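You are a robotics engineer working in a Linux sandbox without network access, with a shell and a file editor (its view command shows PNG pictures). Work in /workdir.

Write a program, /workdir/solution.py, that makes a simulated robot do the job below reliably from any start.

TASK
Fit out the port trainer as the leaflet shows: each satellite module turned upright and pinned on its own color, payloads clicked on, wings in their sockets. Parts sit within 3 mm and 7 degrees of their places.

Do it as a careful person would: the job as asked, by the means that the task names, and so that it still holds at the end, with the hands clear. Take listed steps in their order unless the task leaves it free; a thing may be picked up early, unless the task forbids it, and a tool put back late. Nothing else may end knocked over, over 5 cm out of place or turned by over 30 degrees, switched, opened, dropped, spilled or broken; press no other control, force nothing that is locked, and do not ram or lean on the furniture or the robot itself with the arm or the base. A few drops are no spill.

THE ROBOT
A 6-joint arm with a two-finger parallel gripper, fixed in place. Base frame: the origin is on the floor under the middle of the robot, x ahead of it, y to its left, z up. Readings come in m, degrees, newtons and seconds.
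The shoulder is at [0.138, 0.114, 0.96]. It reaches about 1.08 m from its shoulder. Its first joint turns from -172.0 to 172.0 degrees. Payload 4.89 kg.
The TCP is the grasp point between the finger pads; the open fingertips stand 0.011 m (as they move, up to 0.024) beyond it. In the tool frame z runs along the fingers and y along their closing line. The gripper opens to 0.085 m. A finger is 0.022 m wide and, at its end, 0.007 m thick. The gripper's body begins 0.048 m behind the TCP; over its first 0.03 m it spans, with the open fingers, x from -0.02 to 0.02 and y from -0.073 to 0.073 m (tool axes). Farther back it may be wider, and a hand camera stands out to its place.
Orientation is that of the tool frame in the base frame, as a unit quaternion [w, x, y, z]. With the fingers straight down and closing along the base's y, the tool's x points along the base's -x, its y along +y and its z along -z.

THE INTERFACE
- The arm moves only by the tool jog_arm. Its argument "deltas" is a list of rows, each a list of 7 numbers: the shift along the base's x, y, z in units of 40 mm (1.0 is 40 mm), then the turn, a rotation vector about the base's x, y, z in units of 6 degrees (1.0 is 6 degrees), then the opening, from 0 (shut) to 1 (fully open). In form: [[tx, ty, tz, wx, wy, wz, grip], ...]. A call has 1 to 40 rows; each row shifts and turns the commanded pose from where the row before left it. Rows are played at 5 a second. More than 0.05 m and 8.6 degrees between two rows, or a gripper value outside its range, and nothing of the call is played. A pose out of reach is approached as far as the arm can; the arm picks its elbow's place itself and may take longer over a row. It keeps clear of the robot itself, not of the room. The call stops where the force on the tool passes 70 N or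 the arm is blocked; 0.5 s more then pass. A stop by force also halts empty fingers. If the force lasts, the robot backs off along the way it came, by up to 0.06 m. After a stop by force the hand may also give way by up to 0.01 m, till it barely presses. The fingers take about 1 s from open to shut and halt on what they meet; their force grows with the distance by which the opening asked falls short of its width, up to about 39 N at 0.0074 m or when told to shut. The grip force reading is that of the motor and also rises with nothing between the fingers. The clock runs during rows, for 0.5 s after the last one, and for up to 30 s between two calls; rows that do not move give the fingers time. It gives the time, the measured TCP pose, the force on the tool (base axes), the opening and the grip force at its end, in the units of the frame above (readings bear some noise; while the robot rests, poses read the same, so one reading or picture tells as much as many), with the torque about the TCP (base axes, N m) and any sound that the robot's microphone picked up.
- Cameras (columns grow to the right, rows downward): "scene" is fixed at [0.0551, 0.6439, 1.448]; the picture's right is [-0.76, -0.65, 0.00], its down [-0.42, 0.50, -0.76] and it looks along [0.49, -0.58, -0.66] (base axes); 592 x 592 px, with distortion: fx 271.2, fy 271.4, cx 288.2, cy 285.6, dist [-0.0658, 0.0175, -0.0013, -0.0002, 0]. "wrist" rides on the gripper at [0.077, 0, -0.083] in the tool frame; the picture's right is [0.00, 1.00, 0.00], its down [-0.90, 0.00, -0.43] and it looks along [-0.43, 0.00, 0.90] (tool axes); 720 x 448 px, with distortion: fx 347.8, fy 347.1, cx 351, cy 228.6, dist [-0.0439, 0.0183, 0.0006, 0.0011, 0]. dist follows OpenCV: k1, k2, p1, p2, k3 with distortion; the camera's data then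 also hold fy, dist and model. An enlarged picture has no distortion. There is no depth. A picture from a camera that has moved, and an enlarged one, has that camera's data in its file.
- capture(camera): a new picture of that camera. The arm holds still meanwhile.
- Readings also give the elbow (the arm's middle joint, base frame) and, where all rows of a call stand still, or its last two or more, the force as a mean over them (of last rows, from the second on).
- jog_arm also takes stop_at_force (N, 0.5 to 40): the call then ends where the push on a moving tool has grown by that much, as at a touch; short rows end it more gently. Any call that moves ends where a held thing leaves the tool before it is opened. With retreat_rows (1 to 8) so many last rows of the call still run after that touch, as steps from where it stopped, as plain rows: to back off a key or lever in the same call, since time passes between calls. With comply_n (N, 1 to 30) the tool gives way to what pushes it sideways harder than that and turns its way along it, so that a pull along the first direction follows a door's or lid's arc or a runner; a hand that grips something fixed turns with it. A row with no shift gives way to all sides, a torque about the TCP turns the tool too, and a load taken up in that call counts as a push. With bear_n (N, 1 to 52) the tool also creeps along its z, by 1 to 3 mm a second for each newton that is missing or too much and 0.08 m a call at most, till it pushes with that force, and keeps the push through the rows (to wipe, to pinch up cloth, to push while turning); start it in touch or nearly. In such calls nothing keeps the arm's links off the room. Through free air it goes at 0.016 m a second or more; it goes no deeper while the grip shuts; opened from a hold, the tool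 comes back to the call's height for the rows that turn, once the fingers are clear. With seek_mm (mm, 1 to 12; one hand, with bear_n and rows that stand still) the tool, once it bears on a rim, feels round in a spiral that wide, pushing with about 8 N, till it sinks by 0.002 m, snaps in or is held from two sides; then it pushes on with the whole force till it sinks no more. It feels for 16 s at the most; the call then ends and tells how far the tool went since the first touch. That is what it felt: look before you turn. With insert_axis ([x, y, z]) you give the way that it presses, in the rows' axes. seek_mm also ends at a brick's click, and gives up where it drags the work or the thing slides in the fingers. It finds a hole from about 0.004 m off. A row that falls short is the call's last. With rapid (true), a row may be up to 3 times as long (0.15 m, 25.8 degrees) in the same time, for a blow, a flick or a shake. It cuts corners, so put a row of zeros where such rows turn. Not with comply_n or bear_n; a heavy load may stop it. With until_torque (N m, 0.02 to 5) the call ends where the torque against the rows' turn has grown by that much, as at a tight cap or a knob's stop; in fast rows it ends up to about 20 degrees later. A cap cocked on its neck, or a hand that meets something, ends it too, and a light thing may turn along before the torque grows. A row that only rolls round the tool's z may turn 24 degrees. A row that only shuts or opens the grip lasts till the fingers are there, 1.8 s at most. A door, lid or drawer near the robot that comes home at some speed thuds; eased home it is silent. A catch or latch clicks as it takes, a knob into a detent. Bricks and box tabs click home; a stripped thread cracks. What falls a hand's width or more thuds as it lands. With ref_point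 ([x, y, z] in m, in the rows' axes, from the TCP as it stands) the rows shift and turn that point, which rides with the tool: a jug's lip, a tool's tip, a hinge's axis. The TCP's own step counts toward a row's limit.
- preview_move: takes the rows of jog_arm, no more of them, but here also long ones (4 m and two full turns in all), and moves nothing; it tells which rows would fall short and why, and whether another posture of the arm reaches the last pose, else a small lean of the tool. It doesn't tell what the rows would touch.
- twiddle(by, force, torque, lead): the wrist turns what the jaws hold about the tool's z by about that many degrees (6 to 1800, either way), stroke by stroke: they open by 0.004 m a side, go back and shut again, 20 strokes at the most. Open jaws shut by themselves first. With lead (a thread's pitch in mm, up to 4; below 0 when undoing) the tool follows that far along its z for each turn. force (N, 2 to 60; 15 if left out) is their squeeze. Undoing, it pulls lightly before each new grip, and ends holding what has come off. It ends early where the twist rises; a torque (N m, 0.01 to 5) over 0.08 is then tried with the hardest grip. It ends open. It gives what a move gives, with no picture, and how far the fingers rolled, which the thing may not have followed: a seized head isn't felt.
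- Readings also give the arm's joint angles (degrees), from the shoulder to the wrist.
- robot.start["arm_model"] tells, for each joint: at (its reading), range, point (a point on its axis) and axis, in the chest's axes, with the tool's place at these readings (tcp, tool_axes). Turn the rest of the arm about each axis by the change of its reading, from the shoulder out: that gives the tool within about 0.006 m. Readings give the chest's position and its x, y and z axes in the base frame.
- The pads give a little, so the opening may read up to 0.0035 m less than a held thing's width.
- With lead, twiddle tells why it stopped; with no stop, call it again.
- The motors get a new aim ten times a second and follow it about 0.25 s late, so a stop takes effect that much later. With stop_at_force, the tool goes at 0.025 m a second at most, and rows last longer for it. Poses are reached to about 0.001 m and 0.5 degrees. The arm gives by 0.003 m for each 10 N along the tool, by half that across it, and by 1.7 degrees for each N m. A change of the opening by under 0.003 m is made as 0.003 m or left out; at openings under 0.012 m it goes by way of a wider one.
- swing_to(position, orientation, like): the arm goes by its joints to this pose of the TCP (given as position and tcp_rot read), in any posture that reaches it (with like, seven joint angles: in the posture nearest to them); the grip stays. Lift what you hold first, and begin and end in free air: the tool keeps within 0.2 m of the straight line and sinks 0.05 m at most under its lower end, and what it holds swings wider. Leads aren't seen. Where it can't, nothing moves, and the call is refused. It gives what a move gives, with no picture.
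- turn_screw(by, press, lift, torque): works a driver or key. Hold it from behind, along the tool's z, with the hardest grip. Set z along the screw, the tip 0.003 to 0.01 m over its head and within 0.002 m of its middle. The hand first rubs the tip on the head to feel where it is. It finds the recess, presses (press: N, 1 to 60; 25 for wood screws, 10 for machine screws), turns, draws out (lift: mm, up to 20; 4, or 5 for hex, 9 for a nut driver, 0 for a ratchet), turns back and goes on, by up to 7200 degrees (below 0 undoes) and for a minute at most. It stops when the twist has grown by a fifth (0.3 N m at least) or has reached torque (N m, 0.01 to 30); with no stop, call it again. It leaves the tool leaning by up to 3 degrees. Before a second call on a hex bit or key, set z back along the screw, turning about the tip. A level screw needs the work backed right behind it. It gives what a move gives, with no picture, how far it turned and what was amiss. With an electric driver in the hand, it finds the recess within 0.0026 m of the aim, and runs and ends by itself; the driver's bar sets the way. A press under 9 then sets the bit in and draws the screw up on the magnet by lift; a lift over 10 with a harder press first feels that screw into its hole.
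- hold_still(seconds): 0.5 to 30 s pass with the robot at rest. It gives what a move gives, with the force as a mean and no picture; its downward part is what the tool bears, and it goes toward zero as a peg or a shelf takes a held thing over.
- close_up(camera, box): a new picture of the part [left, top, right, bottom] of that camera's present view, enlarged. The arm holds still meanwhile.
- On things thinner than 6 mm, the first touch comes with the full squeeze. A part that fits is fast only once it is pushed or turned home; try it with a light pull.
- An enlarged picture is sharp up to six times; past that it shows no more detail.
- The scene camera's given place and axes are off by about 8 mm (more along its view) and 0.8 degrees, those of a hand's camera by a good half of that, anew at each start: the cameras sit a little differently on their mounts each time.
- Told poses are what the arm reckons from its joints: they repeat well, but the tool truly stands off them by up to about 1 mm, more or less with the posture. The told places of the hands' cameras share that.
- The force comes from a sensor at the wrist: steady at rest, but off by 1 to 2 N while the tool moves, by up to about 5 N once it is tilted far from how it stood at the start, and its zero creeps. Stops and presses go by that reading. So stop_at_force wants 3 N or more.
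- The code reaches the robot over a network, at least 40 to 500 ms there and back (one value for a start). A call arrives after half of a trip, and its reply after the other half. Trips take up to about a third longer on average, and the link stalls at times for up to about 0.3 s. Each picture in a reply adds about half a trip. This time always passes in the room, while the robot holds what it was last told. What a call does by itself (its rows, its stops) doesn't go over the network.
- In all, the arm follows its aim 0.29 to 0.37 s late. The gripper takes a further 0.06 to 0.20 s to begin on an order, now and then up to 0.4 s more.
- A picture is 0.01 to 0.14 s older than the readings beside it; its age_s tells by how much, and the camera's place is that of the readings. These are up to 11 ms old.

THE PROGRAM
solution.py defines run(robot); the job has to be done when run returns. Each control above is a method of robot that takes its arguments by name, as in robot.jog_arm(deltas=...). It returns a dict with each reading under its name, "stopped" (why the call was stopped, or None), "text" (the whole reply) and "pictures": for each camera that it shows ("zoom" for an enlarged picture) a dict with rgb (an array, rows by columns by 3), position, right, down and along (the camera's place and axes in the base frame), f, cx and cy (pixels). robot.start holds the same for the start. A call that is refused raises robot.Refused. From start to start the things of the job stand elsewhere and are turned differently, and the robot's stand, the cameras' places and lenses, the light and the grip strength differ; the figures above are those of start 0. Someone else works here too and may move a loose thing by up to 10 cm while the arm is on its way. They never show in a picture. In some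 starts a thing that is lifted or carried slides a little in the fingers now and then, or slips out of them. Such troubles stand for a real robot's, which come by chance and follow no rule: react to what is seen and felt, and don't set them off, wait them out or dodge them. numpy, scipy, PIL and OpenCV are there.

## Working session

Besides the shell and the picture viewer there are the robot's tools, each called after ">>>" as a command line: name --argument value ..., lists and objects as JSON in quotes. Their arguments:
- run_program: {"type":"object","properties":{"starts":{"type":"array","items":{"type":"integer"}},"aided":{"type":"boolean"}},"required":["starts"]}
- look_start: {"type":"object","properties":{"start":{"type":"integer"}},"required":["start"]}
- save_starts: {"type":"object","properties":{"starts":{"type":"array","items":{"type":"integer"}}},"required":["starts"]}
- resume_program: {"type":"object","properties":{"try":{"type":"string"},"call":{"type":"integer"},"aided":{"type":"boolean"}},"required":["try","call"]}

Start 0 reads:
clock: 0.0
position: [0.4808, -0.1263, 1.0455]
tcp_rot: [0.0, 0.0, 1.0, 0.0]
contact_force: [0.0, 0.0, 0.0]
moment: [0.0, 0.0, 0.0]
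gripper_width: 0.0853
gripper_force: 0.0
joint angles: [-34.4, -8.4, 0.0, 112.2, 103.8, 90.0, -34.4]
elbow: [0.013, 0.0411, 1.38]
chest position: [0.0001, 0.0001, 0.9598]
chest axes: [[1.0, 0.0, 0.0], [0.0, 1.0, 0.0], [0.0, 0.0, 1.0]]
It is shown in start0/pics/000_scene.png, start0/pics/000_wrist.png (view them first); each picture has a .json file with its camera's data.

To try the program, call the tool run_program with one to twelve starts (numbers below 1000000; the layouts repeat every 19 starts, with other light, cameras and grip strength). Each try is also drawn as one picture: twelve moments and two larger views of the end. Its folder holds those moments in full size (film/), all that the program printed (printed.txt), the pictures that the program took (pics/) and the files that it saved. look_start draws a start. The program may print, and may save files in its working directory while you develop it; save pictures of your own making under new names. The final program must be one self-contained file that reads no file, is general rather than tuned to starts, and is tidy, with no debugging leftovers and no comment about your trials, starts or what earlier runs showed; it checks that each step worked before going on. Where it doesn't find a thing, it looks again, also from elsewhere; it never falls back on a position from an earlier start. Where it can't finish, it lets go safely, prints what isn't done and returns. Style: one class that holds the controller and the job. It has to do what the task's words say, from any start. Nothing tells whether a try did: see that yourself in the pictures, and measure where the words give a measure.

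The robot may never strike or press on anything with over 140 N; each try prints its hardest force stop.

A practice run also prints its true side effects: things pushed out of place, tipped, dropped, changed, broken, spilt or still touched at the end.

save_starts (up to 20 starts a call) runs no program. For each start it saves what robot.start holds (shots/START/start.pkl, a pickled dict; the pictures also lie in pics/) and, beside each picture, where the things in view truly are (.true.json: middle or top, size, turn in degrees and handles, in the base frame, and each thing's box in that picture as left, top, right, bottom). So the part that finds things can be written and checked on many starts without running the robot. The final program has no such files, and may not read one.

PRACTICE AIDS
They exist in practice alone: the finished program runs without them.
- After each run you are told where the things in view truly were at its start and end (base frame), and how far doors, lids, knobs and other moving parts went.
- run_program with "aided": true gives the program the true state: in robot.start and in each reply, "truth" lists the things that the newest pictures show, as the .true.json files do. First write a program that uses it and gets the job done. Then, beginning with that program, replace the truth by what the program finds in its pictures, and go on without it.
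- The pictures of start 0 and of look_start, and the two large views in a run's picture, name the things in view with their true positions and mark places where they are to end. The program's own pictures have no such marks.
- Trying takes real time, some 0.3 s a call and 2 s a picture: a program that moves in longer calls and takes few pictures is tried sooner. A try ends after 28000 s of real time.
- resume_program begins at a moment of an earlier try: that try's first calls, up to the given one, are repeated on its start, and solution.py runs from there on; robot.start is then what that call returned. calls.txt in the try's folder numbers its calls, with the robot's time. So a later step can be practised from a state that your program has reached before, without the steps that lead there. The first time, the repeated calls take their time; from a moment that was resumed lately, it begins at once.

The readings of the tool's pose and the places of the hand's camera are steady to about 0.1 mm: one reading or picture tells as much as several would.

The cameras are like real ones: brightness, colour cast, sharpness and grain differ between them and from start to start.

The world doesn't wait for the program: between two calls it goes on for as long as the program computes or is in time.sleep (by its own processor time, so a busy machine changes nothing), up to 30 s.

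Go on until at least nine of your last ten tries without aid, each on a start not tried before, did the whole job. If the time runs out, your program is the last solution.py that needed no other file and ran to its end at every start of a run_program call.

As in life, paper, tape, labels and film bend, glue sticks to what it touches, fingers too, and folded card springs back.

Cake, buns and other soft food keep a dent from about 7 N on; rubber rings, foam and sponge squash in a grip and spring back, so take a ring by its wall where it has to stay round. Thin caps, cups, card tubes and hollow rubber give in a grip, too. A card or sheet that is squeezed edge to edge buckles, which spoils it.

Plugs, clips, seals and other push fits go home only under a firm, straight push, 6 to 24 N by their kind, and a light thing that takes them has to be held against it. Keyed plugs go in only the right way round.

```bash
cd /workdir; ls -laR . | head -50; cat start0/pics/*.json; nproc; free -g; python3 -c "import cv2, scipy, numpy; print(cv2.__version__, scipy.__version__, numpy.__version__)"
```

```text
.:
total 16
drwxr-xr-x  4 agent agent 4096 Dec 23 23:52 .
drwxr-xr-x 22 root  root  4096 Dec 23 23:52 ..
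drwxr-xr-x  2 agent agent 4096 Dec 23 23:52 pics
drwxr-xr-x  3 agent agent 4096 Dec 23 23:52 start0

./pics:
total 8
drwxr-xr-x 2 agent agent 4096 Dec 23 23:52 .
drwxr-xr-x 4 agent agent 4096 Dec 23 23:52 ..

./start0:
total 12
drwxr-xr-x 3 agent agent 4096 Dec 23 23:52 .
drwxr-xr-x 4 agent agent 4096 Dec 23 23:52 ..
drwxr-xr-x 2 agent agent 4096 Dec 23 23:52 pics

./start0/pics:
total 888
drwxr-xr-x 2 agent agent   4096 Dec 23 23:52 .
drwxr-xr-x 3 agent agent   4096 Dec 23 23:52 ..
-rw-r--r-- 1 agent agent    276 Jan  1  1970 000_scene.json
-rw-r--r-- 1 agent agent 487936 Jan  1  1970 000_scene.png
-rw-r--r-- 1 agent agent    275 Jan  1  1970 000_wrist.json
-rw-r--r-- 1 agent agent 400336 Jan  1  1970 000_wrist.png
{"position": [0.0551, 0.6439, 1.448], "right": [-0.7624, -0.6471, 0.0], "down": [-0.424, 0.4996, -0.7554], "along": [0.4888, -0.576, -0.6552], "f": 271.2, "cx": 288.2, "cy": 285.6, "fy": 271.4, "dist": [-0.0658, 0.0175, -0.0013, -0.0002, 0], "model": "radial", "age_s": 0.041}{"position": [0.4044, -0.1251, 1.1281], "right": [0.0004, 1.0, -0.0015], "down": [0.9024, 0.0004, 0.4308], "along": [0.4308, -0.0015, -0.9024], "f": 347.8, "cx": 351.0, "cy": 228.6, "fy": 347.1, "dist": [-0.0439, 0.0183, 0.0006, 0.0011, 0], "model": "radial", "age_s": 0.038}2
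               total        used        free      shared  buff/cache   available
Mem:               3           0           3           0           0           3
Swap:              0           0           0
4.12.0 1.16.1 2.3.5
```

View /workdir/start0/pics/000_scene.png

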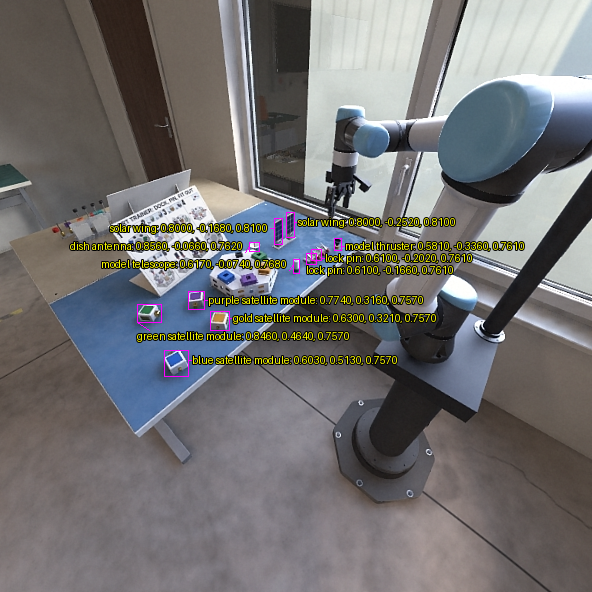

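View /workdir/start0/pics/000_wrist.png

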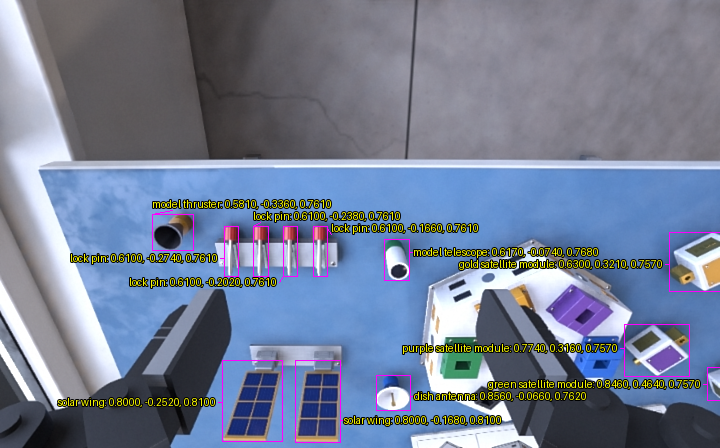

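>>> save_starts --starts '[0,1,2,3,4,5,6,7,8,9,10,11,12,13,14,15,16,17,18]'

```text
shots/0: start.pkl, pics/000_scene.true.json, pics/000_wrist.true.json
shots/1: start.pkl, pics/000_scene.true.json, pics/000_wrist.true.json
shots/2: start.pkl, pics/000_scene.true.json, pics/000_wrist.true.json
shots/3: start.pkl, pics/000_scene.true.json, pics/000_wrist.true.json
shots/4: start.pkl, pics/000_scene.true.json, pics/000_wrist.true.json
shots/5: start.pkl, pics/000_scene.true.json, pics/000_wrist.true.json
shots/6: start.pkl, pics/000_scene.true.json, pics/000_wrist.true.json
shots/7: start.pkl, pics/000_scene.true.json, pics/000_wrist.true.json
shots/8: start.pkl, pics/000_scene.true.json, pics/000_wrist.true.json
shots/9: start.pkl, pics/000_scene.true.json, pics/000_wrist.true.json
shots/10: start.pkl, pics/000_scene.true.json, pics/000_wrist.true.json
shots/11: start.pkl, pics/000_scene.true.json, pics/000_wrist.true.json
shots/12: start.pkl, pics/000_scene.true.json, pics/000_wrist.true.json
shots/13: start.pkl, pics/000_scene.true.json, pics/000_wrist.true.json
shots/14: start.pkl, pics/000_scene.true.json, pics/000_wrist.true.json
shots/15: start.pkl, pics/000_scene.true.json, pics/000_wrist.true.json
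shots/16: start.pkl, pics/000_scene.true.json, pics/000_wrist.true.json
shots/17: start.pkl, pics/000_scene.true.json, pics/000_wrist.true.json
shots/18: start.pkl, pics/000_scene.true.json, pics/000_wrist.true.json
```

>>> look_start --start 1

```text
clock: 0.0
position: [0.4685, 0.3039, 1.026]
tcp_rot: [-0.002, 0.001, 1.0, 0.003]
contact_force: [0.0, 0.0, 0.0]
moment: [0.0, 0.0, 0.0]
gripper_width: 0.0851
gripper_force: 0.0
joint angles: [21.2, 2.3, 0.0, 105.0, 107.2, 89.7, 21.3]
elbow: [0.0729, 0.013, 1.385]
chest position: [-0.0001, 0.0001, 0.96]
chest axes: [[1.0, 0.0, 0.0], [0.0, 1.0, 0.0], [0.0, 0.0, 1.0]]
pictures: runs/002_start1/pics/000_scene.png, runs/002_start1/pics/000_wrist.png
```

```bash
cd /workdir; ls -R shots/0 runs; cat shots/0/pics/000_scene.true.json; echo; cat shots/0/pics/000_wrist.true.json; python3 -c "
import pickle
s=pickle.load(open('shots/0/start.pkl','rb'))
for k,v in s.items():
    if k!='pictures': print(k,v)
for k,v in s['pictures'].items():
    print(k,{a:b for a,b in v.items() if a!='rgb'})
"
```

```text
runs:
002_start1

runs/002_start1:
pics

runs/002_start1/pics:
000_scene.json
000_scene.png
000_wrist.json
000_wrist.png

shots/0:
pics
start.pkl

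shots/0/pics:
000_scene.json
000_scene.png
000_scene.true.json
000_wrist.json
000_wrist.png
000_wrist.true.json
{"time_s": 0.0, "things": [{"name": "blue satellite module", "centre": [0.603, 0.513, 0.757], "size": [0.05, 0.034, 0.074], "yaw": -100.0, "tilt": 90, "foot_top_z": [0.74, 0.774], "box": [164, 350, 188, 376]}, {"name": "lock pin", "centre": [0.61, -0.166, 0.761], "size": [0.016, 0.016, 0.059], "yaw": -90.0, "tilt": 120, "foot_top_z": [0.739, 0.783], "box": [306, 253, 316, 264]}, {"name": "purple satellite module", "centre": [0.774, 0.316, 0.757], "size": [0.05, 0.034, 0.074], "yaw": 51.0, "tilt": 90, "foot_top_z": [0.74, 0.774], "box": [188, 291, 204, 309]}, {"name": "lock pin", "centre": [0.61, -0.202, 0.761], "size": [0.016, 0.016, 0.059], "yaw": -90.0, "tilt": 120, "foot_top_z": [0.739, 0.783], "box": [311, 249, 321, 260]}, {"name": "gold satellite module", "centre": [0.63, 0.321, 0.757], "size": [0.05, 0.034, 0.074], "yaw": -144.0, "tilt": 90, "foot_top_z": [0.74, 0.774], "box": [210, 311, 229, 330]}, {"name": "lock pin", "centre": [0.61, -0.238, 0.761], "size": [0.016, 0.016, 0.059], "yaw": -90.0, "tilt": 120, "foot_top_z": [0.739, 0.783]}, {"name": "green satellite module", "centre": [0.846, 0.464, 0.757], "size": [0.05, 0.034, 0.074], "yaw": 124.0, "tilt": 90, "foot_top_z": [0.74, 0.774], "box": [137, 304, 161, 322]}, {"name": "lock pin", "centre": [0.61, -0.274, 0.761], "size": [0.016, 0.016, 0.059], "yaw": -90.0, "tilt": 120, "foot_top_z": [0.739, 0.783]}, {"name": "solar wing", "centre": [0.8, -0.168, 0.81], "size": [0.05, 0.014, 0.128], "yaw": -90.0, "tilt": 0, "foot_top_z": [0.746, 0.874], "box": [274, 218, 282, 244]}, {"name": "solar wing", "centre": [0.8, -0.252, 0.81], "size": [0.05, 0.014, 0.128], "yaw": -90.0, "tilt": 0, "foot_top_z": [0.746, 0.874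], "box": [286, 212, 294, 237]}, {"name": "dish antenna", "centre": [0.856, -0.066, 0.762], "size": [0.05, 0.048, 0.044], "yaw": -168.0, "tilt": 0, "foot_top_z": [0.74, 0.784], "box": [249, 242, 259, 251]}, {"name": "model thruster", "centre": [0.581, -0.336, 0.761], "size": [0.034, 0.032, 0.042], "yaw": -173.0, "tilt": 0, "foot_top_z": [0.74, 0.782], "box": [334, 238, 341, 250]}, {"name": "model telescope", "centre": [0.617, -0.074, 0.768], "size": [0.026, 0.026, 0.056], "yaw": -164.0, "tilt": 0, "foot_top_z": [0.74, 0.796], "box": [293, 259, 299, 273]}]}
{"time_s": 0.0, "things": [{"name": "blue satellite module", "centre": [0.603, 0.513, 0.757], "size": [0.05, 0.034, 0.074], "yaw": -100.0, "tilt": 90, "foot_top_z": [0.74, 0.774]}, {"name": "lock pin", "centre": [0.61, -0.166, 0.761], "size": [0.016, 0.016, 0.059], "yaw": -90.0, "tilt": 120, "foot_top_z": [0.739, 0.783], "box": [313, 226, 327, 276]}, {"name": "purple satellite module", "centre": [0.774, 0.316, 0.757], "size": [0.05, 0.034, 0.074], "yaw": 51.0, "tilt": 90, "foot_top_z": [0.74, 0.774], "box": [624, 324, 689, 376]}, {"name": "lock pin", "centre": [0.61, -0.202, 0.761], "size": [0.016, 0.016, 0.059], "yaw": -90.0, "tilt": 120, "foot_top_z": [0.739, 0.783], "box": [283, 226, 297, 276]}, {"name": "gold satellite module", "centre": [0.63, 0.321, 0.757], "size": [0.05, 0.034, 0.074], "yaw": -144.0, "tilt": 90, "foot_top_z": [0.74, 0.774], "box": [669, 232, 721, 291]}, {"name": "lock pin", "centre": [0.61, -0.238, 0.761], "size": [0.016, 0.016, 0.059], "yaw": -90.0, "tilt": 120, "foot_top_z": [0.739, 0.783], "box": [253, 226, 268, 276]}, {"name": "green satellite module", "centre": [0.846, 0.464, 0.757], "size": [0.05, 0.034, 0.074], "yaw": 124.0, "tilt": 90, "foot_top_z": [0.74, 0.774], "box": [707, 367, 722,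 400]}, {"name": "lock pin", "centre": [0.61, -0.274, 0.761], "size": [0.016, 0.016, 0.059], "yaw": -90.0, "tilt": 120, "foot_top_z": [0.739, 0.783], "box": [224, 226, 238, 276]}, {"name": "solar wing", "centre": [0.8, -0.168, 0.81], "size": [0.05, 0.014, 0.128], "yaw": -90.0, "tilt": 0, "foot_top_z": [0.746, 0.874], "box": [295, 360, 340, 442]}, {"name": "solar wing", "centre": [0.8, -0.252, 0.81], "size": [0.05, 0.014, 0.128], "yaw": -90.0, "tilt": 0, "foot_top_z": [0.746, 0.874], "box": [222, 360, 282, 441]}, {"name": "dish antenna", "centre": [0.856, -0.066, 0.762], "size": [0.05, 0.048, 0.044], "yaw": -168.0, "tilt": 0, "foot_top_z": [0.74, 0.784], "box": [376, 375, 410, 410]}, {"name": "model thruster", "centre": [0.581, -0.336, 0.761], "size": [0.034, 0.032, 0.042], "yaw": -173.0, "tilt": 0, "foot_top_z": [0.74, 0.782], "box": [152, 214, 193, 250]}, {"name": "model telescope", "centre": [0.617, -0.074, 0.768], "size": [0.026, 0.026, 0.056], "yaw": -164.0, "tilt": 0, "foot_top_z": [0.74, 0.796], "box": [384, 239, 409, 280]}]}stopped None
text clock: 0.0
position: [0.4808, -0.1263, 1.0455]
tcp_rot: [0.0, 0.0, 1.0, 0.0]
contact_force: [0.0, 0.0, 0.0]
moment: [0.0, 0.0, 0.0]
gripper_width: 0.0853
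gripper_force: 0.0
joint angles: [-34.4, -8.4, 0.0, 112.2, 103.8, 90.0, -34.4]
elbow: [0.013, 0.0411, 1.38]
chest position: [0.0001, 0.0001, 0.9598]
chest axes: [[1.0, 0.0, 0.0], [0.0, 1.0, 0.0], [0.0, 0.0, 1.0]]
clock 0.0
position [0.4808, -0.1263, 1.0455]
tcp_rot [0.0, 0.0, 1.0, 0.0]
contact_force [0.0, 0.0, 0.0]
moment [0.0, 0.0, 0.0]
gripper_width 0.0853
gripper_force 0.0
joint angles [-34.4, -8.4, 0.0, 112.2, 103.8, 90.0, -34.4]
elbow [0.013, 0.0411, 1.38]
chest position [0.0001, 0.0001, 0.9598]
chest axes [[1.0, 0.0, 0.0], [0.0, 1.0, 0.0], [0.0, 0.0, 1.0]]
arm_model {'at': [-34.43, -8.44, 0.0, 112.17, 103.77, 90.0, -34.41], 'range': [[-170.0, 170.0], [-95.0, 112.0], [0.0, 0.0], [2.0, 164.0], [-66.0, 273.0], [-170.0, 170.0], [-175.0, 175.0]], 'point': [[0.06, 0.0, 0.0], [0.138, 0.1138, 0.0], [0.138, 0.1138, 0.0], [0.0125, 0.041, 0.4204], [0.3266, -0.1743, 0.3273], [0.3984, -0.0695, 0.3273], [0.481, -0.1261, 0.2274]], 'axis': [[0.0, 0.0, 1.0], [0.5654, 0.8248, 0.0], [0.0, 0.0, 0.0], [0.5654, 0.8248, 0.0], [-0.5654, -0.8248, 0.0], [-0.8248, 0.5654, -0.0008], [0.0006, -0.0005, -1.0]], 'slides': [False, False, False, False, False, False, False], 'tcp': [0.481, -0.1261, 0.0854], 'tool_axes': [[-1.0, 0.0004, -0.0006], [0.0004, 1.0, -0.0005], [0.0006, -0.0005, -1.0]]}
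scene {'position': array([0.0551, 0.6439, 1.448 ]), 'right': array([-0.7624, -0.6471,  0.    ]), 'down': array([-0.424 ,  0.4996, -0.7554]), 'along': array([ 0.4888, -0.576 , -0.6552]), 'f': 271.2, 'cx': 288.2, 'cy': 285.6, 'fy': 271.4, 'dist': array([-0.0658,  0.0175, -0.0013, -0.0002,  0.    ]), 'model': 'radial', 'age_s': 0.041}
wrist {'position': array([ 0.4044, -0.1251,  1.1281]), 'right': array([ 4.0e-04,  1.0e+00, -1.5e-03]), 'down': array([9.024e-01, 4.000e-04, 4.308e-01]), 'along': array([ 0.4308, -0.0015, -0.9024]), 'f': 347.8, 'cx': 351.0, 'cy': 228.6, 'fy': 347.1, 'dist': array([-0.0439,  0.0183,  0.0006,  0.0011,  0.    ]), 'model': 'radial', 'age_s': 0.038}
```

View /workdir/runs/002_start1/pics/000_scene.png

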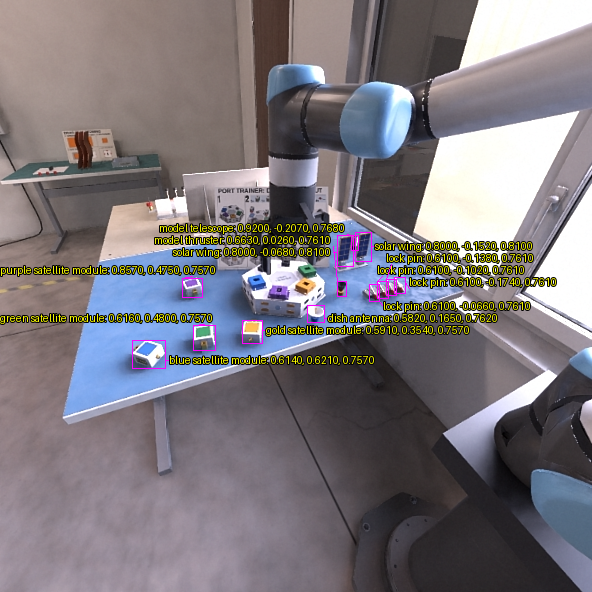

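View /workdir/runs/002_start1/pics/000_wrist.png

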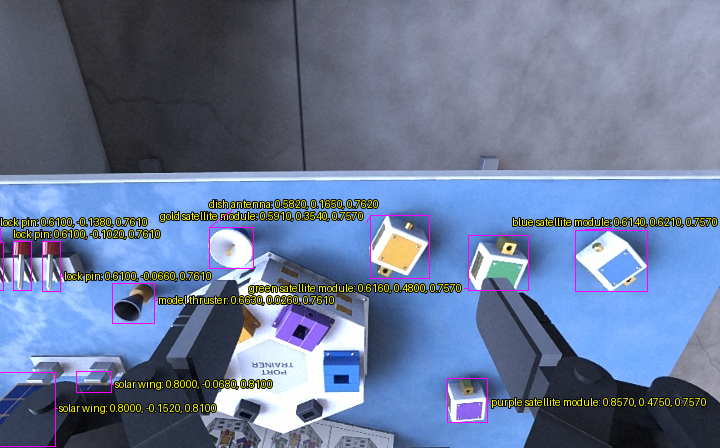

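```bash
cd /workdir; python3 -c "
import json,pickle
for i in range(19):
    s=pickle.load(open(f'shots/{i}/start.pkl','rb'))
    t=json.load(open(f'shots/{i}/pics/000_scene.true.json'))['things']
    print('==',i,s['position'],s['chest position'],s['pictures']['scene']['position'],s['pictures']['scene']['f'],s['pictures']['wrist']['f'])
    for x in sorted(t,key=lambda x:x['name']): print('   ',x['name'][:14],x['centre'],x['size'],x['yaw'],x['tilt'],[k for k in x if k not in ('name','centre','size','yaw','tilt','foot_top_z','box')])
" | awk 'NR<=90'
python3 -c "
from PIL import Image
W=Image.new('RGB',(720*3,448*3))
for k,i in enumerate(range(2,11)):
    W.paste(Image.open(f'/workdir/shots/{i}/pics/000_wrist.png'),(720*(k%3),448*(k//3)))
W.save('/workdir/pics/m1.png')
"
```

```text
== 0 [0.4808, -0.1263, 1.0455] [0.0001, 0.0001, 0.9598] [0.0551 0.6439 1.448 ] 271.2 347.8
    blue satellite [0.603, 0.513, 0.757] [0.05, 0.034, 0.074] -100.0 90 []
    dish antenna [0.856, -0.066, 0.762] [0.05, 0.048, 0.044] -168.0 0 []
    gold satellite [0.63, 0.321, 0.757] [0.05, 0.034, 0.074] -144.0 90 []
    green satellit [0.846, 0.464, 0.757] [0.05, 0.034, 0.074] 124.0 90 []
    lock pin [0.61, -0.166, 0.761] [0.016, 0.016, 0.059] -90.0 120 []
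    lock pin [0.61, -0.202, 0.761] [0.016, 0.016, 0.059] -90.0 120 []
    lock pin [0.61, -0.238, 0.761] [0.016, 0.016, 0.059] -90.0 120 []
    lock pin [0.61, -0.274, 0.761] [0.016, 0.016, 0.059] -90.0 120 []
    model telescop [0.617, -0.074, 0.768] [0.026, 0.026, 0.056] -164.0 0 []
    model thruster [0.581, -0.336, 0.761] [0.034, 0.032, 0.042] -173.0 0 []
    purple satelli [0.774, 0.316, 0.757] [0.05, 0.034, 0.074] 51.0 90 []
    solar wing [0.8, -0.168, 0.81] [0.05, 0.014, 0.128] -90.0 0 []
    solar wing [0.8, -0.252, 0.81] [0.05, 0.014, 0.128] -90.0 0 []
== 1 [0.4685, 0.3039, 1.026] [-0.0001, 0.0001, 0.96] [0.058  0.4967 1.2889] 277.6 347.8
    blue satellite [0.614, 0.621, 0.757] [0.05, 0.034, 0.074] -42.0 90 []
    dish antenna [0.582, 0.165, 0.762] [0.05, 0.048, 0.044] -17.0 0 []
    gold satellite [0.591, 0.354, 0.757] [0.05, 0.034, 0.074] -115.0 90 []
    green satellit [0.616, 0.48, 0.757] [0.05, 0.034, 0.074] 80.0 90 []
    lock pin [0.61, -0.066, 0.761] [0.016, 0.016, 0.059] -90.0 120 []
    lock pin [0.61, -0.102, 0.761] [0.016, 0.016, 0.059] -90.0 120 []
    lock pin [0.61, -0.138, 0.761] [0.016, 0.016, 0.059] -90.0 120 []
    lock pin [0.61, -0.174, 0.761] [0.016, 0.016, 0.059] -90.0 120 []
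    model telescop [0.92, -0.207, 0.768] [0.026, 0.026, 0.056] -142.0 0 []
    model thruster [0.663, 0.026, 0.761] [0.034, 0.032, 0.042] 71.0 0 []
    purple satelli [0.857, 0.475, 0.757] [0.05, 0.034, 0.074] 96.0 90 []
    solar wing [0.8, -0.068, 0.81] [0.05, 0.014, 0.128] -90.0 0 []
    solar wing [0.8, -0.152, 0.81] [0.05, 0.014, 0.128] -90.0 0 []
== 2 [0.5487, -0.1154, 1.103] [-0.0001, -0.0003, 0.96] [0.4042 0.4934 1.2878] 267.3 347.8
    blue satellite [0.606, 0.409, 0.757] [0.05, 0.034, 0.074] -86.0 90 []
    dish antenna [0.671, -0.464, 0.762] [0.05, 0.048, 0.044] 146.0 0 []
    gold satellite [0.578, 0.255, 0.757] [0.05, 0.034, 0.074] -119.0 90 []
    green satellit [0.803, 0.378, 0.757] [0.05, 0.034, 0.074] 112.0 90 []
    lock pin [0.61, -0.216, 0.761] [0.016, 0.016, 0.059] -90.0 120 []
    lock pin [0.61, -0.252, 0.761] [0.016, 0.016, 0.059] -90.0 120 []
    lock pin [0.61, -0.288, 0.761] [0.016, 0.016, 0.059] -90.0 120 []
    lock pin [0.61, -0.324, 0.761] [0.016, 0.016, 0.059] -90.0 120 []
    model telescop [0.837, -0.141, 0.768] [0.026, 0.026, 0.056] 94.0 0 []
    model thruster [0.893, -0.094, 0.761] [0.034, 0.032, 0.042] -38.0 0 []
    purple satelli [0.723, 0.273, 0.757] [0.05, 0.034, 0.074] 74.0 90 []
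    solar wing [0.8, -0.218, 0.81] [0.05, 0.014, 0.128] -90.0 0 []
    solar wing [0.8, -0.302, 0.81] [0.05, 0.014, 0.128] -90.0 0 []
== 3 [0.3005, 0.3978, 1.0462] [-0.0001, 0.0, 0.9599] [0.4009 0.6447 1.4458] 257.1 347.8
    blue satellite [0.574, 0.589, 0.757] [0.05, 0.034, 0.074] -70.0 90 []
    dish antenna [0.563, 0.326, 0.762] [0.05, 0.048, 0.044] -98.0 0 []
    gold satellite [0.602, 0.426, 0.757] [0.05, 0.034, 0.074] -81.0 90 []
    green satellit [0.723, 0.608, 0.757] [0.05, 0.034, 0.074] 71.0 90 []
    lock pin [0.56, -0.066, 0.761] [0.016, 0.016, 0.059] -90.0 120 []
    lock pin [0.56, -0.102, 0.761] [0.016, 0.016, 0.059] -90.0 120 []
    lock pin [0.56, -0.138, 0.761] [0.016, 0.016, 0.059] -90.0 120 []
    lock pin [0.56, -0.174, 0.761] [0.016, 0.016, 0.059] -90.0 120 []
    model telescop [0.564, 0.009, 0.768] [0.026, 0.026, 0.056] 109.0 0 []
    model thruster [0.885, -0.228, 0.761] [0.034, 0.032, 0.042] 104.0 0 []
    purple satelli [0.708, 0.469, 0.757] [0.05, 0.034, 0.074] 111.0 90 []
    solar wing [0.75, -0.068, 0.81] [0.05, 0.014, 0.128] -90.0 0 []
    solar wing [0.75, -0.152, 0.81] [0.05, 0.014, 0.128] -90.0 0 []
== 4 [0.3073, 0.3274, 1.0994] [0.0002, -0.0001, 0.96] [ 0.4026 -0.4929  1.4475] 332.9 347.8
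    blue satellite [0.602, 0.453, 0.757] [0.05, 0.034, 0.074] -78.0 90 []
    dish antenna [0.876, -0.045, 0.762] [0.05, 0.048, 0.044] -7.0 0 []
    gold satellite [0.666, 0.347, 0.757] [0.05, 0.034, 0.074] -127.0 90 []
    green satellit [0.757, 0.525, 0.757] [0.05, 0.034, 0.074] 100.0 90 []
    lock pin [0.61, -0.166, 0.761] [0.016, 0.016, 0.059] -90.0 120 []
    lock pin [0.61, -0.202, 0.761] [0.016, 0.016, 0.059] -90.0 120 []
    lock pin [0.61, -0.238, 0.761] [0.016, 0.016, 0.059] -90.0 120 []
    lock pin [0.61, -0.274, 0.761] [0.016, 0.016, 0.059] -90.0 120 []
    model telescop [0.669, -0.102, 0.768] [0.026, 0.026, 0.056] 97.0 0 []
    model thruster [0.619, -0.026, 0.761] [0.034, 0.032, 0.042] -35.0 0 []
    purple satelli [0.811, 0.402, 0.757] [0.05, 0.034, 0.074] 85.0 90 []
    solar wing [0.8, -0.168, 0.81] [0.05, 0.014, 0.128] -90.0 0 []
    solar wing [0.8, -0.252, 0.81] [0.05, 0.014, 0.128] -90.0 0 []
== 5 [0.4145, -0.2643, 1.0956] [-0.0, -0.0, 0.96] [0.2249 0.4949 1.4471] 306.3 347.8
    blue satellite [0.586, 0.471, 0.757] [0.05, 0.034, 0.074] -89.0 90 []
    dish antenna [0.876, -0.015, 0.762] [0.05, 0.048, 0.044] -8.0 0 []
    gold satellite [0.696, 0.292, 0.757] [0.05, 0.034, 0.074] -105.0 90 []
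    green satellit [0.87, 0.447, 0.757] [0.05, 0.034, 0.074] 73.0 90 []
    lock pin [0.61, -0.166, 0.761] [0.016, 0.016, 0.059] -90.0 120 []
    lock pin [0.61, -0.202, 0.761] [0.016, 0.016, 0.059] -90.0 120 []
    lock pin [0.61, -0.238, 0.761] [0.016, 0.016, 0.059] -90.0 120 []
    lock pin [0.61, -0.274, 0.761] [0.016, 0.016, 0.059] -90.0 120 []
    model telescop [0.65, -0.408, 0.768] [0.026, 0.026, 0.056] -75.0 0 []
    model thruster [0.542, -0.164, 0.761] [0.034, 0.032, 0.042] -68.0 0 []
    purple satelli [0.73, 0.384, 0.757] [0.05, 0.034, 0.074] 121.0 90 []Traceback (most recent call last):
  File "<string>", line 7, in <module>
    for x in sorted(t,key=lambda x:x['name']): print('   ',x['name'][:14],x['centre'],x['size'],x['yaw'],x['tilt'],[k for k in x if k not in ('name','centre','size','yaw','tilt','foot_top_z','box')])
                                                                                      ~^^^^^^^^
KeyError: 'size'
```

View /workdir/pics/m1.png

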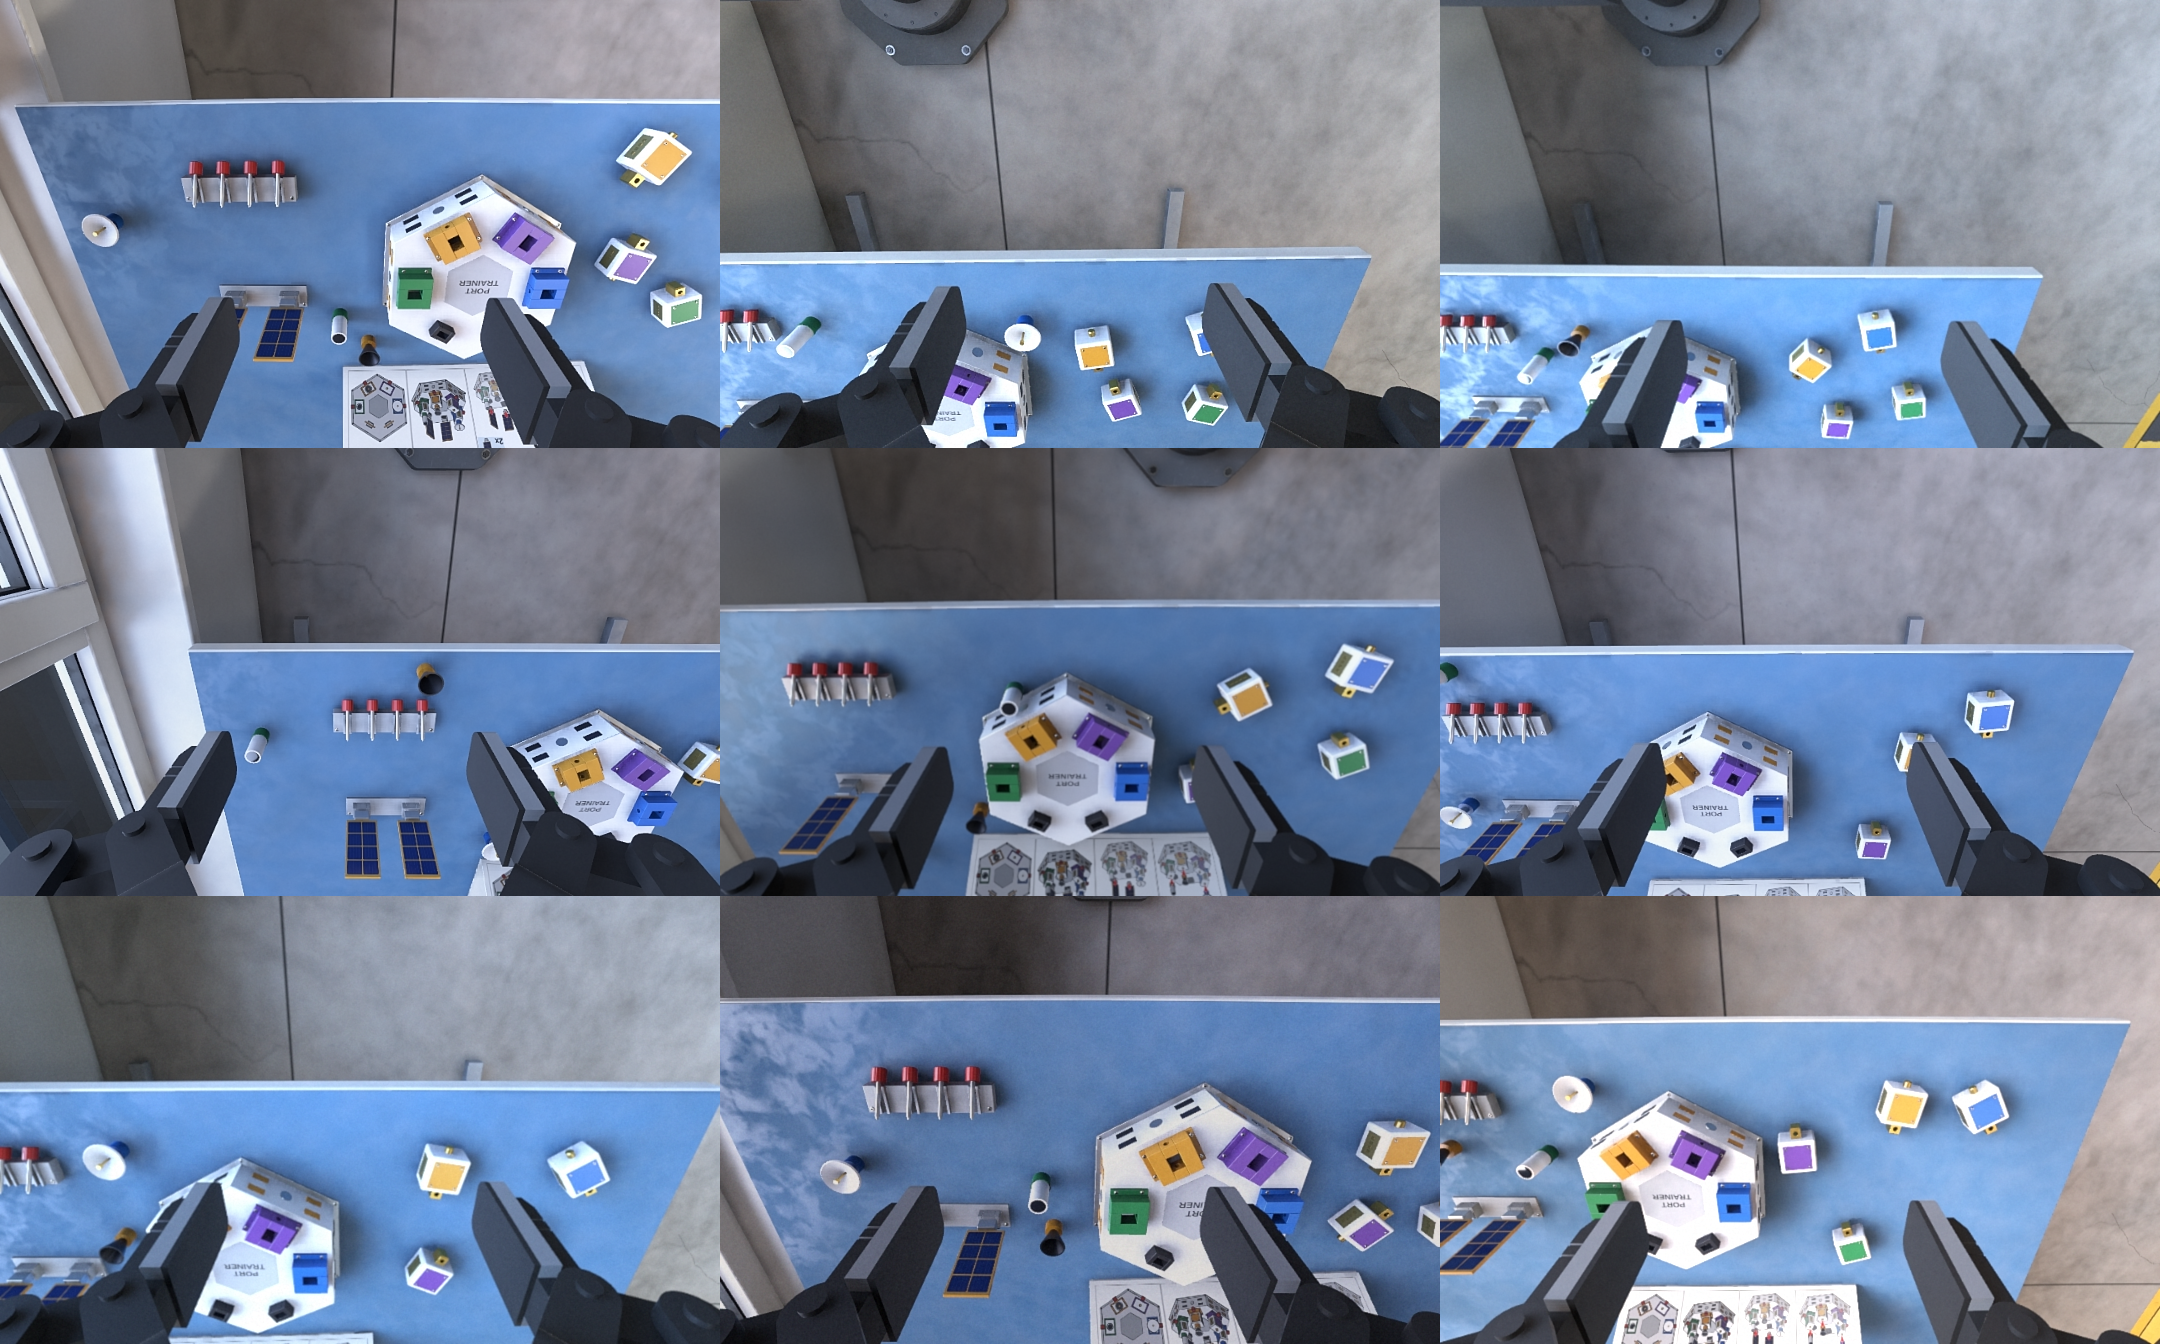

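```bash
cd /workdir; python3 -c "
import json,pickle
from collections import defaultdict
D=defaultdict(list)
for i in range(19):
    s=pickle.load(open(f'shots/{i}/start.pkl','rb'))
    t=json.load(open(f'shots/{i}/pics/000_scene.true.json'))['things']
    print('==',i,s['position'],s['chest position'],s['pictures']['scene']['position'],s['pictures']['scene']['f'],[s['pictures']['wrist'][k] for k in ('f','fy','cx','cy','dist')])
    for x in t: D[x['name']].append((i,x))
for n in D:
    print(n)
    seen=set()
    for i,x in D[n]:
        if i in seen: continue
        seen.add(i)
        if 'size' in x: print('  ',i,*x['centre'],x['yaw'],x['tilt'],end=';')
        else: print(i,x)
    print()
"
python3 -c "
from PIL import Image
W=Image.new('RGB',(720*3,448*3))
for k,i in enumerate(range(11,19)):
    W.paste(Image.open(f'/workdir/shots/{i}/pics/000_wrist.png'),(720*(k%3),448*(k//3)))
W.save('/workdir/pics/m1.png')
"
```

```text
== 0 [0.4808, -0.1263, 1.0455] [0.0001, 0.0001, 0.9598] [0.0551 0.6439 1.448 ] 271.2 [347.8, 347.1, 351.0, 228.6, array([-0.0439,  0.0183,  0.0006,  0.0011,  0.    ])]
== 1 [0.4685, 0.3039, 1.026] [-0.0001, 0.0001, 0.96] [0.058  0.4967 1.2889] 277.6 [347.8, 347.1, 351.0, 228.6, array([-0.0439,  0.0183,  0.0006,  0.0011,  0.    ])]
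== 2 [0.5487, -0.1154, 1.103] [-0.0001, -0.0003, 0.96] [0.4042 0.4934 1.2878] 267.3 [347.8, 347.1, 351.0, 228.6, array([-0.0439,  0.0183,  0.0006,  0.0011,  0.    ])]
== 3 [0.3005, 0.3978, 1.0462] [-0.0001, 0.0, 0.9599] [0.4009 0.6447 1.4458] 257.1 [347.8, 347.1, 351.0, 228.6, array([-0.0439,  0.0183,  0.0006,  0.0011,  0.    ])]
== 4 [0.3073, 0.3274, 1.0994] [0.0002, -0.0001, 0.96] [ 0.4026 -0.4929  1.4475] 332.9 [347.8, 347.1, 351.0, 228.6, array([-0.0439,  0.0183,  0.0006,  0.0011,  0.    ])]
== 5 [0.4145, -0.2643, 1.0956] [-0.0, -0.0, 0.96] [0.2249 0.4949 1.4471] 306.3 [347.8, 347.1, 351.0, 228.6, array([-0.0439,  0.0183,  0.0006,  0.0011,  0.    ])]
== 6 [0.3882, -0.3413, 1.0916] [0.0001, -0.0001, 0.9601] [ 0.058  -0.4978  1.4485] 312.1 [347.8, 347.1, 351.0, 228.6, array([-0.0439,  0.0183,  0.0006,  0.0011,  0.    ])]
== 7 [0.4663, 0.2716, 1.094] [-0.0002, 0.0001, 0.96] [ 0.4059 -0.4935  1.4492] 255.5 [347.8, 347.1, 351.0, 228.6, array([-0.0439,  0.0183,  0.0006,  0.0011,  0.    ])]
== 8 [0.4982, 0.3378, 1.0422] [-0.0, -0.0, 0.96] [0.0578 0.4964 1.2888] 287.1 [347.8, 347.1, 351.0, 228.6, array([-0.0439,  0.0183,  0.0006,  0.0011,  0.    ])]
== 9 [0.4465, -0.1044, 1.0483] [0.0001, 0.0001, 0.9602] [0.4025 0.4942 1.2865] 223.4 [347.8, 347.1, 351.0, 228.6, array([-0.0439,  0.0183,  0.0006,  0.0011,  0.    ])]
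== 10 [0.52, 0.209, 1.1066] [-0.0, -0.0, 0.9601] [0.0567 0.4954 1.4482] 278.9 [347.8, 347.1, 351.0, 228.6, array([-0.0439,  0.0183,  0.0006,  0.0011,  0.    ])]
== 11 [0.4683, 0.4272, 1.0558] [-0.0, -0.0, 0.96] [ 0.0578 -0.4944  1.4506] 296.9 [347.8, 347.1, 351.0, 228.6, array([-0.0439,  0.0183,  0.0006,  0.0011,  0.    ])]
== 12 [0.4171, -0.1372, 1.0761] [-0.0001, 0.0001, 0.9601] [0.2257 0.4947 1.4478] 293.1 [347.8, 347.1, 351.0, 228.6, array([-0.0439,  0.0183,  0.0006,  0.0011,  0.    ])]
== 13 [0.4359, 0.2868, 1.1161] [-0.0, -0.0001, 0.9601] [0.4029 0.6457 1.4457] 291.0 [347.8, 347.1, 351.0, 228.6, array([-0.0439,  0.0183,  0.0006,  0.0011,  0.    ])]
== 14 [0.4887, -0.3596, 1.1005] [-0.0, -0.0, 0.96] [0.405  0.4935 1.2882] 257.2 [347.8, 347.1, 351.0, 228.6, array([-0.0439,  0.0183,  0.0006,  0.0011,  0.    ])]
== 15 [0.2956, 0.3179, 1.0975] [-0.0, -0.0001, 0.9599] [0.4007 0.4964 1.285 ] 221.6 [347.8, 347.1, 351.0, 228.6, array([-0.0439,  0.0183,  0.0006,  0.0011,  0.    ])]
== 16 [0.508, 0.3049, 1.1043] [-0.0002, 0.0001, 0.96] [0.2269 0.6454 1.2883] 293.5 [347.8, 347.1, 351.0, 228.6, array([-0.0439,  0.0183,  0.0006,  0.0011,  0.    ])]
== 17 [0.3405, 0.2743, 1.0585] [-0.0001, -0.0, 0.9599] [0.4024 0.6455 1.4457] 264.0 [347.8, 347.1, 351.0, 228.6, array([-0.0439,  0.0183,  0.0006,  0.0011,  0.    ])]
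== 18 [0.3535, 0.2761, 1.0706] [0.0, 0.0, 0.9601] [0.4021 0.495  1.2858] 260.9 [347.8, 347.1, 351.0, 228.6, array([-0.0439,  0.0183,  0.0006,  0.0011,  0.    ])]
blue satellite module
   0 0.603 0.513 0.757 -100.0 90;   1 0.614 0.621 0.757 -42.0 90;   2 0.606 0.409 0.757 -86.0 90;   3 0.574 0.589 0.757 -70.0 90;   4 0.602 0.453 0.757 -78.0 90;   5 0.586 0.471 0.757 -89.0 90;   6 0.496 0.039 0.757 -104.0 90;   7 0.649 0.553 0.757 -84.0 90;   8 0.667 0.633 0.757 -55.0 90;   9 0.506 0.442 0.757 -54.0 90;   10 0.624 0.471 0.757 -59.0 90;   11 0.714 0.519 0.757 -48.0 90;   12 0.645 0.479 0.757 -73.0 90;   13 0.631 0.588 0.757 -75.0 90;   14 0.695 0.419 0.757 -61.0 90;   15 0.594 0.631 0.757 -66.0 90;   16 0.574 0.651 0.757 -80.0 90;   17 0.627 0.546 0.757 -72.0 90;   18 0.607 0.583 0.757 -98.0 90;
lock pin
   0 0.61 -0.166 0.761 -90.0 120;   1 0.61 -0.066 0.761 -90.0 120;   2 0.61 -0.216 0.761 -90.0 120;   3 0.56 -0.066 0.761 -90.0 120;   4 0.61 -0.166 0.761 -90.0 120;   5 0.61 -0.166 0.761 -90.0 120;   6 0.51 -0.616 0.761 -90.0 120;   7 0.66 -0.116 0.761 -90.0 120;   8 0.66 -0.066 0.761 -90.0 120;   9 0.51 -0.216 0.761 -90.0 120;   10 0.61 -0.216 0.761 -90.0 120;   11 0.71 -0.116 0.761 -90.0 120;   12 0.66 -0.166 0.761 -90.0 120;   13 0.61 -0.066 0.761 -90.0 120;   14 0.71 -0.216 0.761 -90.0 120;   15 0.61 -0.016 0.761 -90.0 120;   16 0.61 -0.016 0.761 -90.0 120;   17 0.61 -0.116 0.761 -90.0 120;   18 0.61 -0.116 0.761 -90.0 120;
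purple satellite module
   0 0.774 0.316 0.757 51.0 90;   1 0.857 0.475 0.757 96.0 90;   2 0.723 0.273 0.757 74.0 90;   3 0.708 0.469 0.757 111.0 90;   4 0.811 0.402 0.757 85.0 90;   5 0.73 0.384 0.757 121.0 90;   6 0.681 -0.149 0.757 103.0 90;   7 0.908 0.414 0.757 86.0 90;   8 0.838 0.458 0.757 63.0 90;   9 0.703 0.3 0.757 53.0 90;   10 0.685 0.224 0.757 96.0 90;   11 0.887 0.37 0.757 113.0 90;   12 0.892 0.319 0.757 82.0 90;   13 0.828 0.489 0.757 75.0 90;   14 0.91 0.307 0.757 89.0 90;   15 0.792 0.458 0.757 60.0 90;   16 0.782 0.421 0.757 93.0 90;   17 0.727 0.413 0.757 89.0 90;   18 0.84 0.322 0.757 86.0 90;
gold satellite module
   0 0.63 0.321 0.757 -144.0 90;   1 0.591 0.354 0.757 -115.0 90;   2 0.578 0.255 0.757 -119.0 90;   3 0.602 0.426 0.757 -81.0 90;   4 0.666 0.347 0.757 -127.0 90;   5 0.696 0.292 0.757 -105.0 90;   6 0.533 -0.11 0.757 -148.0 90;   7 0.721 0.46 0.757 -95.0 90;   8 0.666 0.455 0.757 -100.0 90;   9 0.581 0.289 0.757 -89.0 90;   10 0.621 0.36 0.757 -100.0 90;   11 0.73 0.343 0.757 -94.0 90;   12 0.698 0.368 0.757 -101.0 90;   13 0.692 0.413 0.757 -140.0 90;   14 0.736 0.266 0.757 -146.0 90;   15 0.648 0.405 0.757 -87.0 90;   16 0.609 0.446 0.757 -99.0 90;   17 0.623 0.336 0.757 -105.0 90;   18 0.61 0.378 0.757 -90.0 90;
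green satellite module
   0 0.846 0.464 0.757 124.0 90;   1 0.616 0.48 0.757 80.0 90;   2 0.803 0.378 0.757 112.0 90;   3 0.723 0.608 0.757 71.0 90;   4 0.757 0.525 0.757 100.0 90;   5 0.87 0.447 0.757 73.0 90;   6 0.633 0.065 0.757 116.0 90;   7 0.876 0.577 0.757 112.0 90;   8 0.787 0.58 0.757 117.0 90;   9 0.696 0.417 0.757 109.0 90;   10 0.859 0.312 0.757 108.0 90;   11 0.915 0.58 0.757 65.0 90;   12 0.84 0.476 0.757 83.0 90;   13 0.849 0.615 0.757 123.0 90;   14 0.899 0.465 0.757 136.0 90;   15 0.703 0.564 0.757 129.0 90;   16 0.839 0.613 0.757 86.0 90;   17 0.76 0.489 0.757 76.0 90;   18 0.804 0.53 0.757 92.0 90;
solar wing
   0 0.8 -0.168 0.81 -90.0 0;   1 0.8 -0.068 0.81 -90.0 0;   2 0.8 -0.218 0.81 -90.0 0;   3 0.75 -0.068 0.81 -90.0 0;   4 0.8 -0.168 0.81 -90.0 0;   5 0.8 -0.168 0.81 -90.0 0;   6 0.7 -0.618 0.81 -90.0 0;   7 0.85 -0.118 0.81 -90.0 0;   8 0.85 -0.068 0.81 -90.0 0;   9 0.7 -0.218 0.81 -90.0 0;   10 0.8 -0.218 0.81 -90.0 0;   11 0.9 -0.118 0.81 -90.0 0;   12 0.85 -0.168 0.81 -90.0 0;   13 0.8 -0.068 0.81 -90.0 0;   14 0.9 -0.218 0.81 -90.0 0;   15 0.8 -0.018 0.81 -90.0 0;   16 0.8 -0.018 0.81 -90.0 0;   17 0.8 -0.118 0.81 -90.0 0;   18 0.8 -0.118 0.81 -90.0 0;
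dish antenna
   0 0.856 -0.066 0.762 -168.0 0;   1 0.582 0.165 0.762 -17.0 0;   2 0.671 -0.464 0.762 146.0 0;   3 0.563 0.326 0.762 -98.0 0;   4 0.876 -0.045 0.762 -7.0 0;   5 0.876 -0.015 0.762 -8.0 0;   6 0.856 -0.646 0.762 -40.0 0;   7 0.839 -0.286 0.762 103.0 0;   8 0.642 0.044 0.762 13.0 0;   9 0.616 -0.392 0.762 163.0 0;   10 0.596 -0.063 0.762 131.0 0;   11 0.887 -0.03 0.762 -20.0 0;   12 0.67 -0.08 0.762 -44.0 0;   13 0.727 -0.208 0.762 -127.0 0;   14 1.078 -0.292 0.762 111.0 0;   15 0.756 0.068 0.762 -5.0 0;   16 0.697 -0.22 0.762 -26.0 0;   17 0.579 0.039 0.762 107.0 0;   18 0.95 -0.164 0.762 6.0 0;
model thruster
   0 0.581 -0.336 0.761 -173.0 0;   1 0.663 0.026 0.761 71.0 0;   2 0.893 -0.094 0.761 -38.0 0;   3 0.885 -0.228 0.761 104.0 0;   4 0.619 -0.026 0.761 -35.0 0;   5 0.542 -0.164 0.761 -68.0 0;   6 0.754 -0.497 0.761 -115.0 0;   7 0.996 -0.127 0.761 -89.0 0;   8 0.784 0.014 0.761 145.0 0;   9 0.72 -0.13 0.761 3.0 0;   10 0.689 -0.289 0.761 -29.0 0;   11 0.82 -0.318 0.761 -168.0 0;   12 1.047 -0.106 0.761 -12.0 0;   13 0.644 0.095 0.761 146.0 0;   14 1.018 -0.153 0.761 -39.0 0;   15 0.638 -0.261 0.761 -57.0 0;   16 0.9 0.176 0.761 131.0 0;   17 0.874 -0.153 0.761 62.0 0;   18 0.543 -0.213 0.761 169.0 0;
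model telescope
   0 0.617 -0.074 0.768 -164.0 0;   1 0.92 -0.207 0.768 -142.0 0;   2 0.837 -0.141 0.768 94.0 0;   3 0.564 0.009 0.768 109.0 0;   4 0.669 -0.102 0.768 97.0 0;   5 0.65 -0.408 0.768 -75.0 0;   6 0.529 -0.423 0.768 139.0 0;   7 0.584 -0.215 0.768 59.0 0;   8 0.718 -0.272 0.768 -164.0 0;   9 0.641 -0.145 0.768 -32.0 0;   10 0.698 -0.144 0.768 153.0 0;   11 0.665 0.084 0.768 -70.0 0;   12 0.847 -0.322 0.768 119.0 0;   13 0.873 -0.063 0.768 -169.0 0;   14 0.64 -0.281 0.768 127.0 0;   15 0.718 -0.065 0.768 84.0 0;   16 0.828 -0.163 0.768 -156.0 0;   17 0.893 -0.076 0.768 -21.0 0;   18 0.905 -0.094 0.768 152.0 0;
second window handle
5 {'name': 'second window handle', 'centre': [0.456, -0.629, 1.027], 'handles': [[0.456, -0.621, 0.988]], 'moves': 'turns', 'axis': [0.0, 1.0, 0.0], 'pivot': [0.456, -0.663, 1.068], 'now': 0.0, 'shut_open': [0.0, 90.0], 'box': [461, 140, 486, 182]}
14 {'name': 'second window handle', 'centre': [0.556, -0.679, 1.027], 'handles': [[0.556, -0.671, 0.988]], 'moves': 'turns', 'axis': [0.0, 1.0, 0.0], 'pivot': [0.556, -0.713, 1.068], 'now': 0.0, 'shut_open': [0.0, 90.0], 'box': [433, 157, 451, 195]}
```

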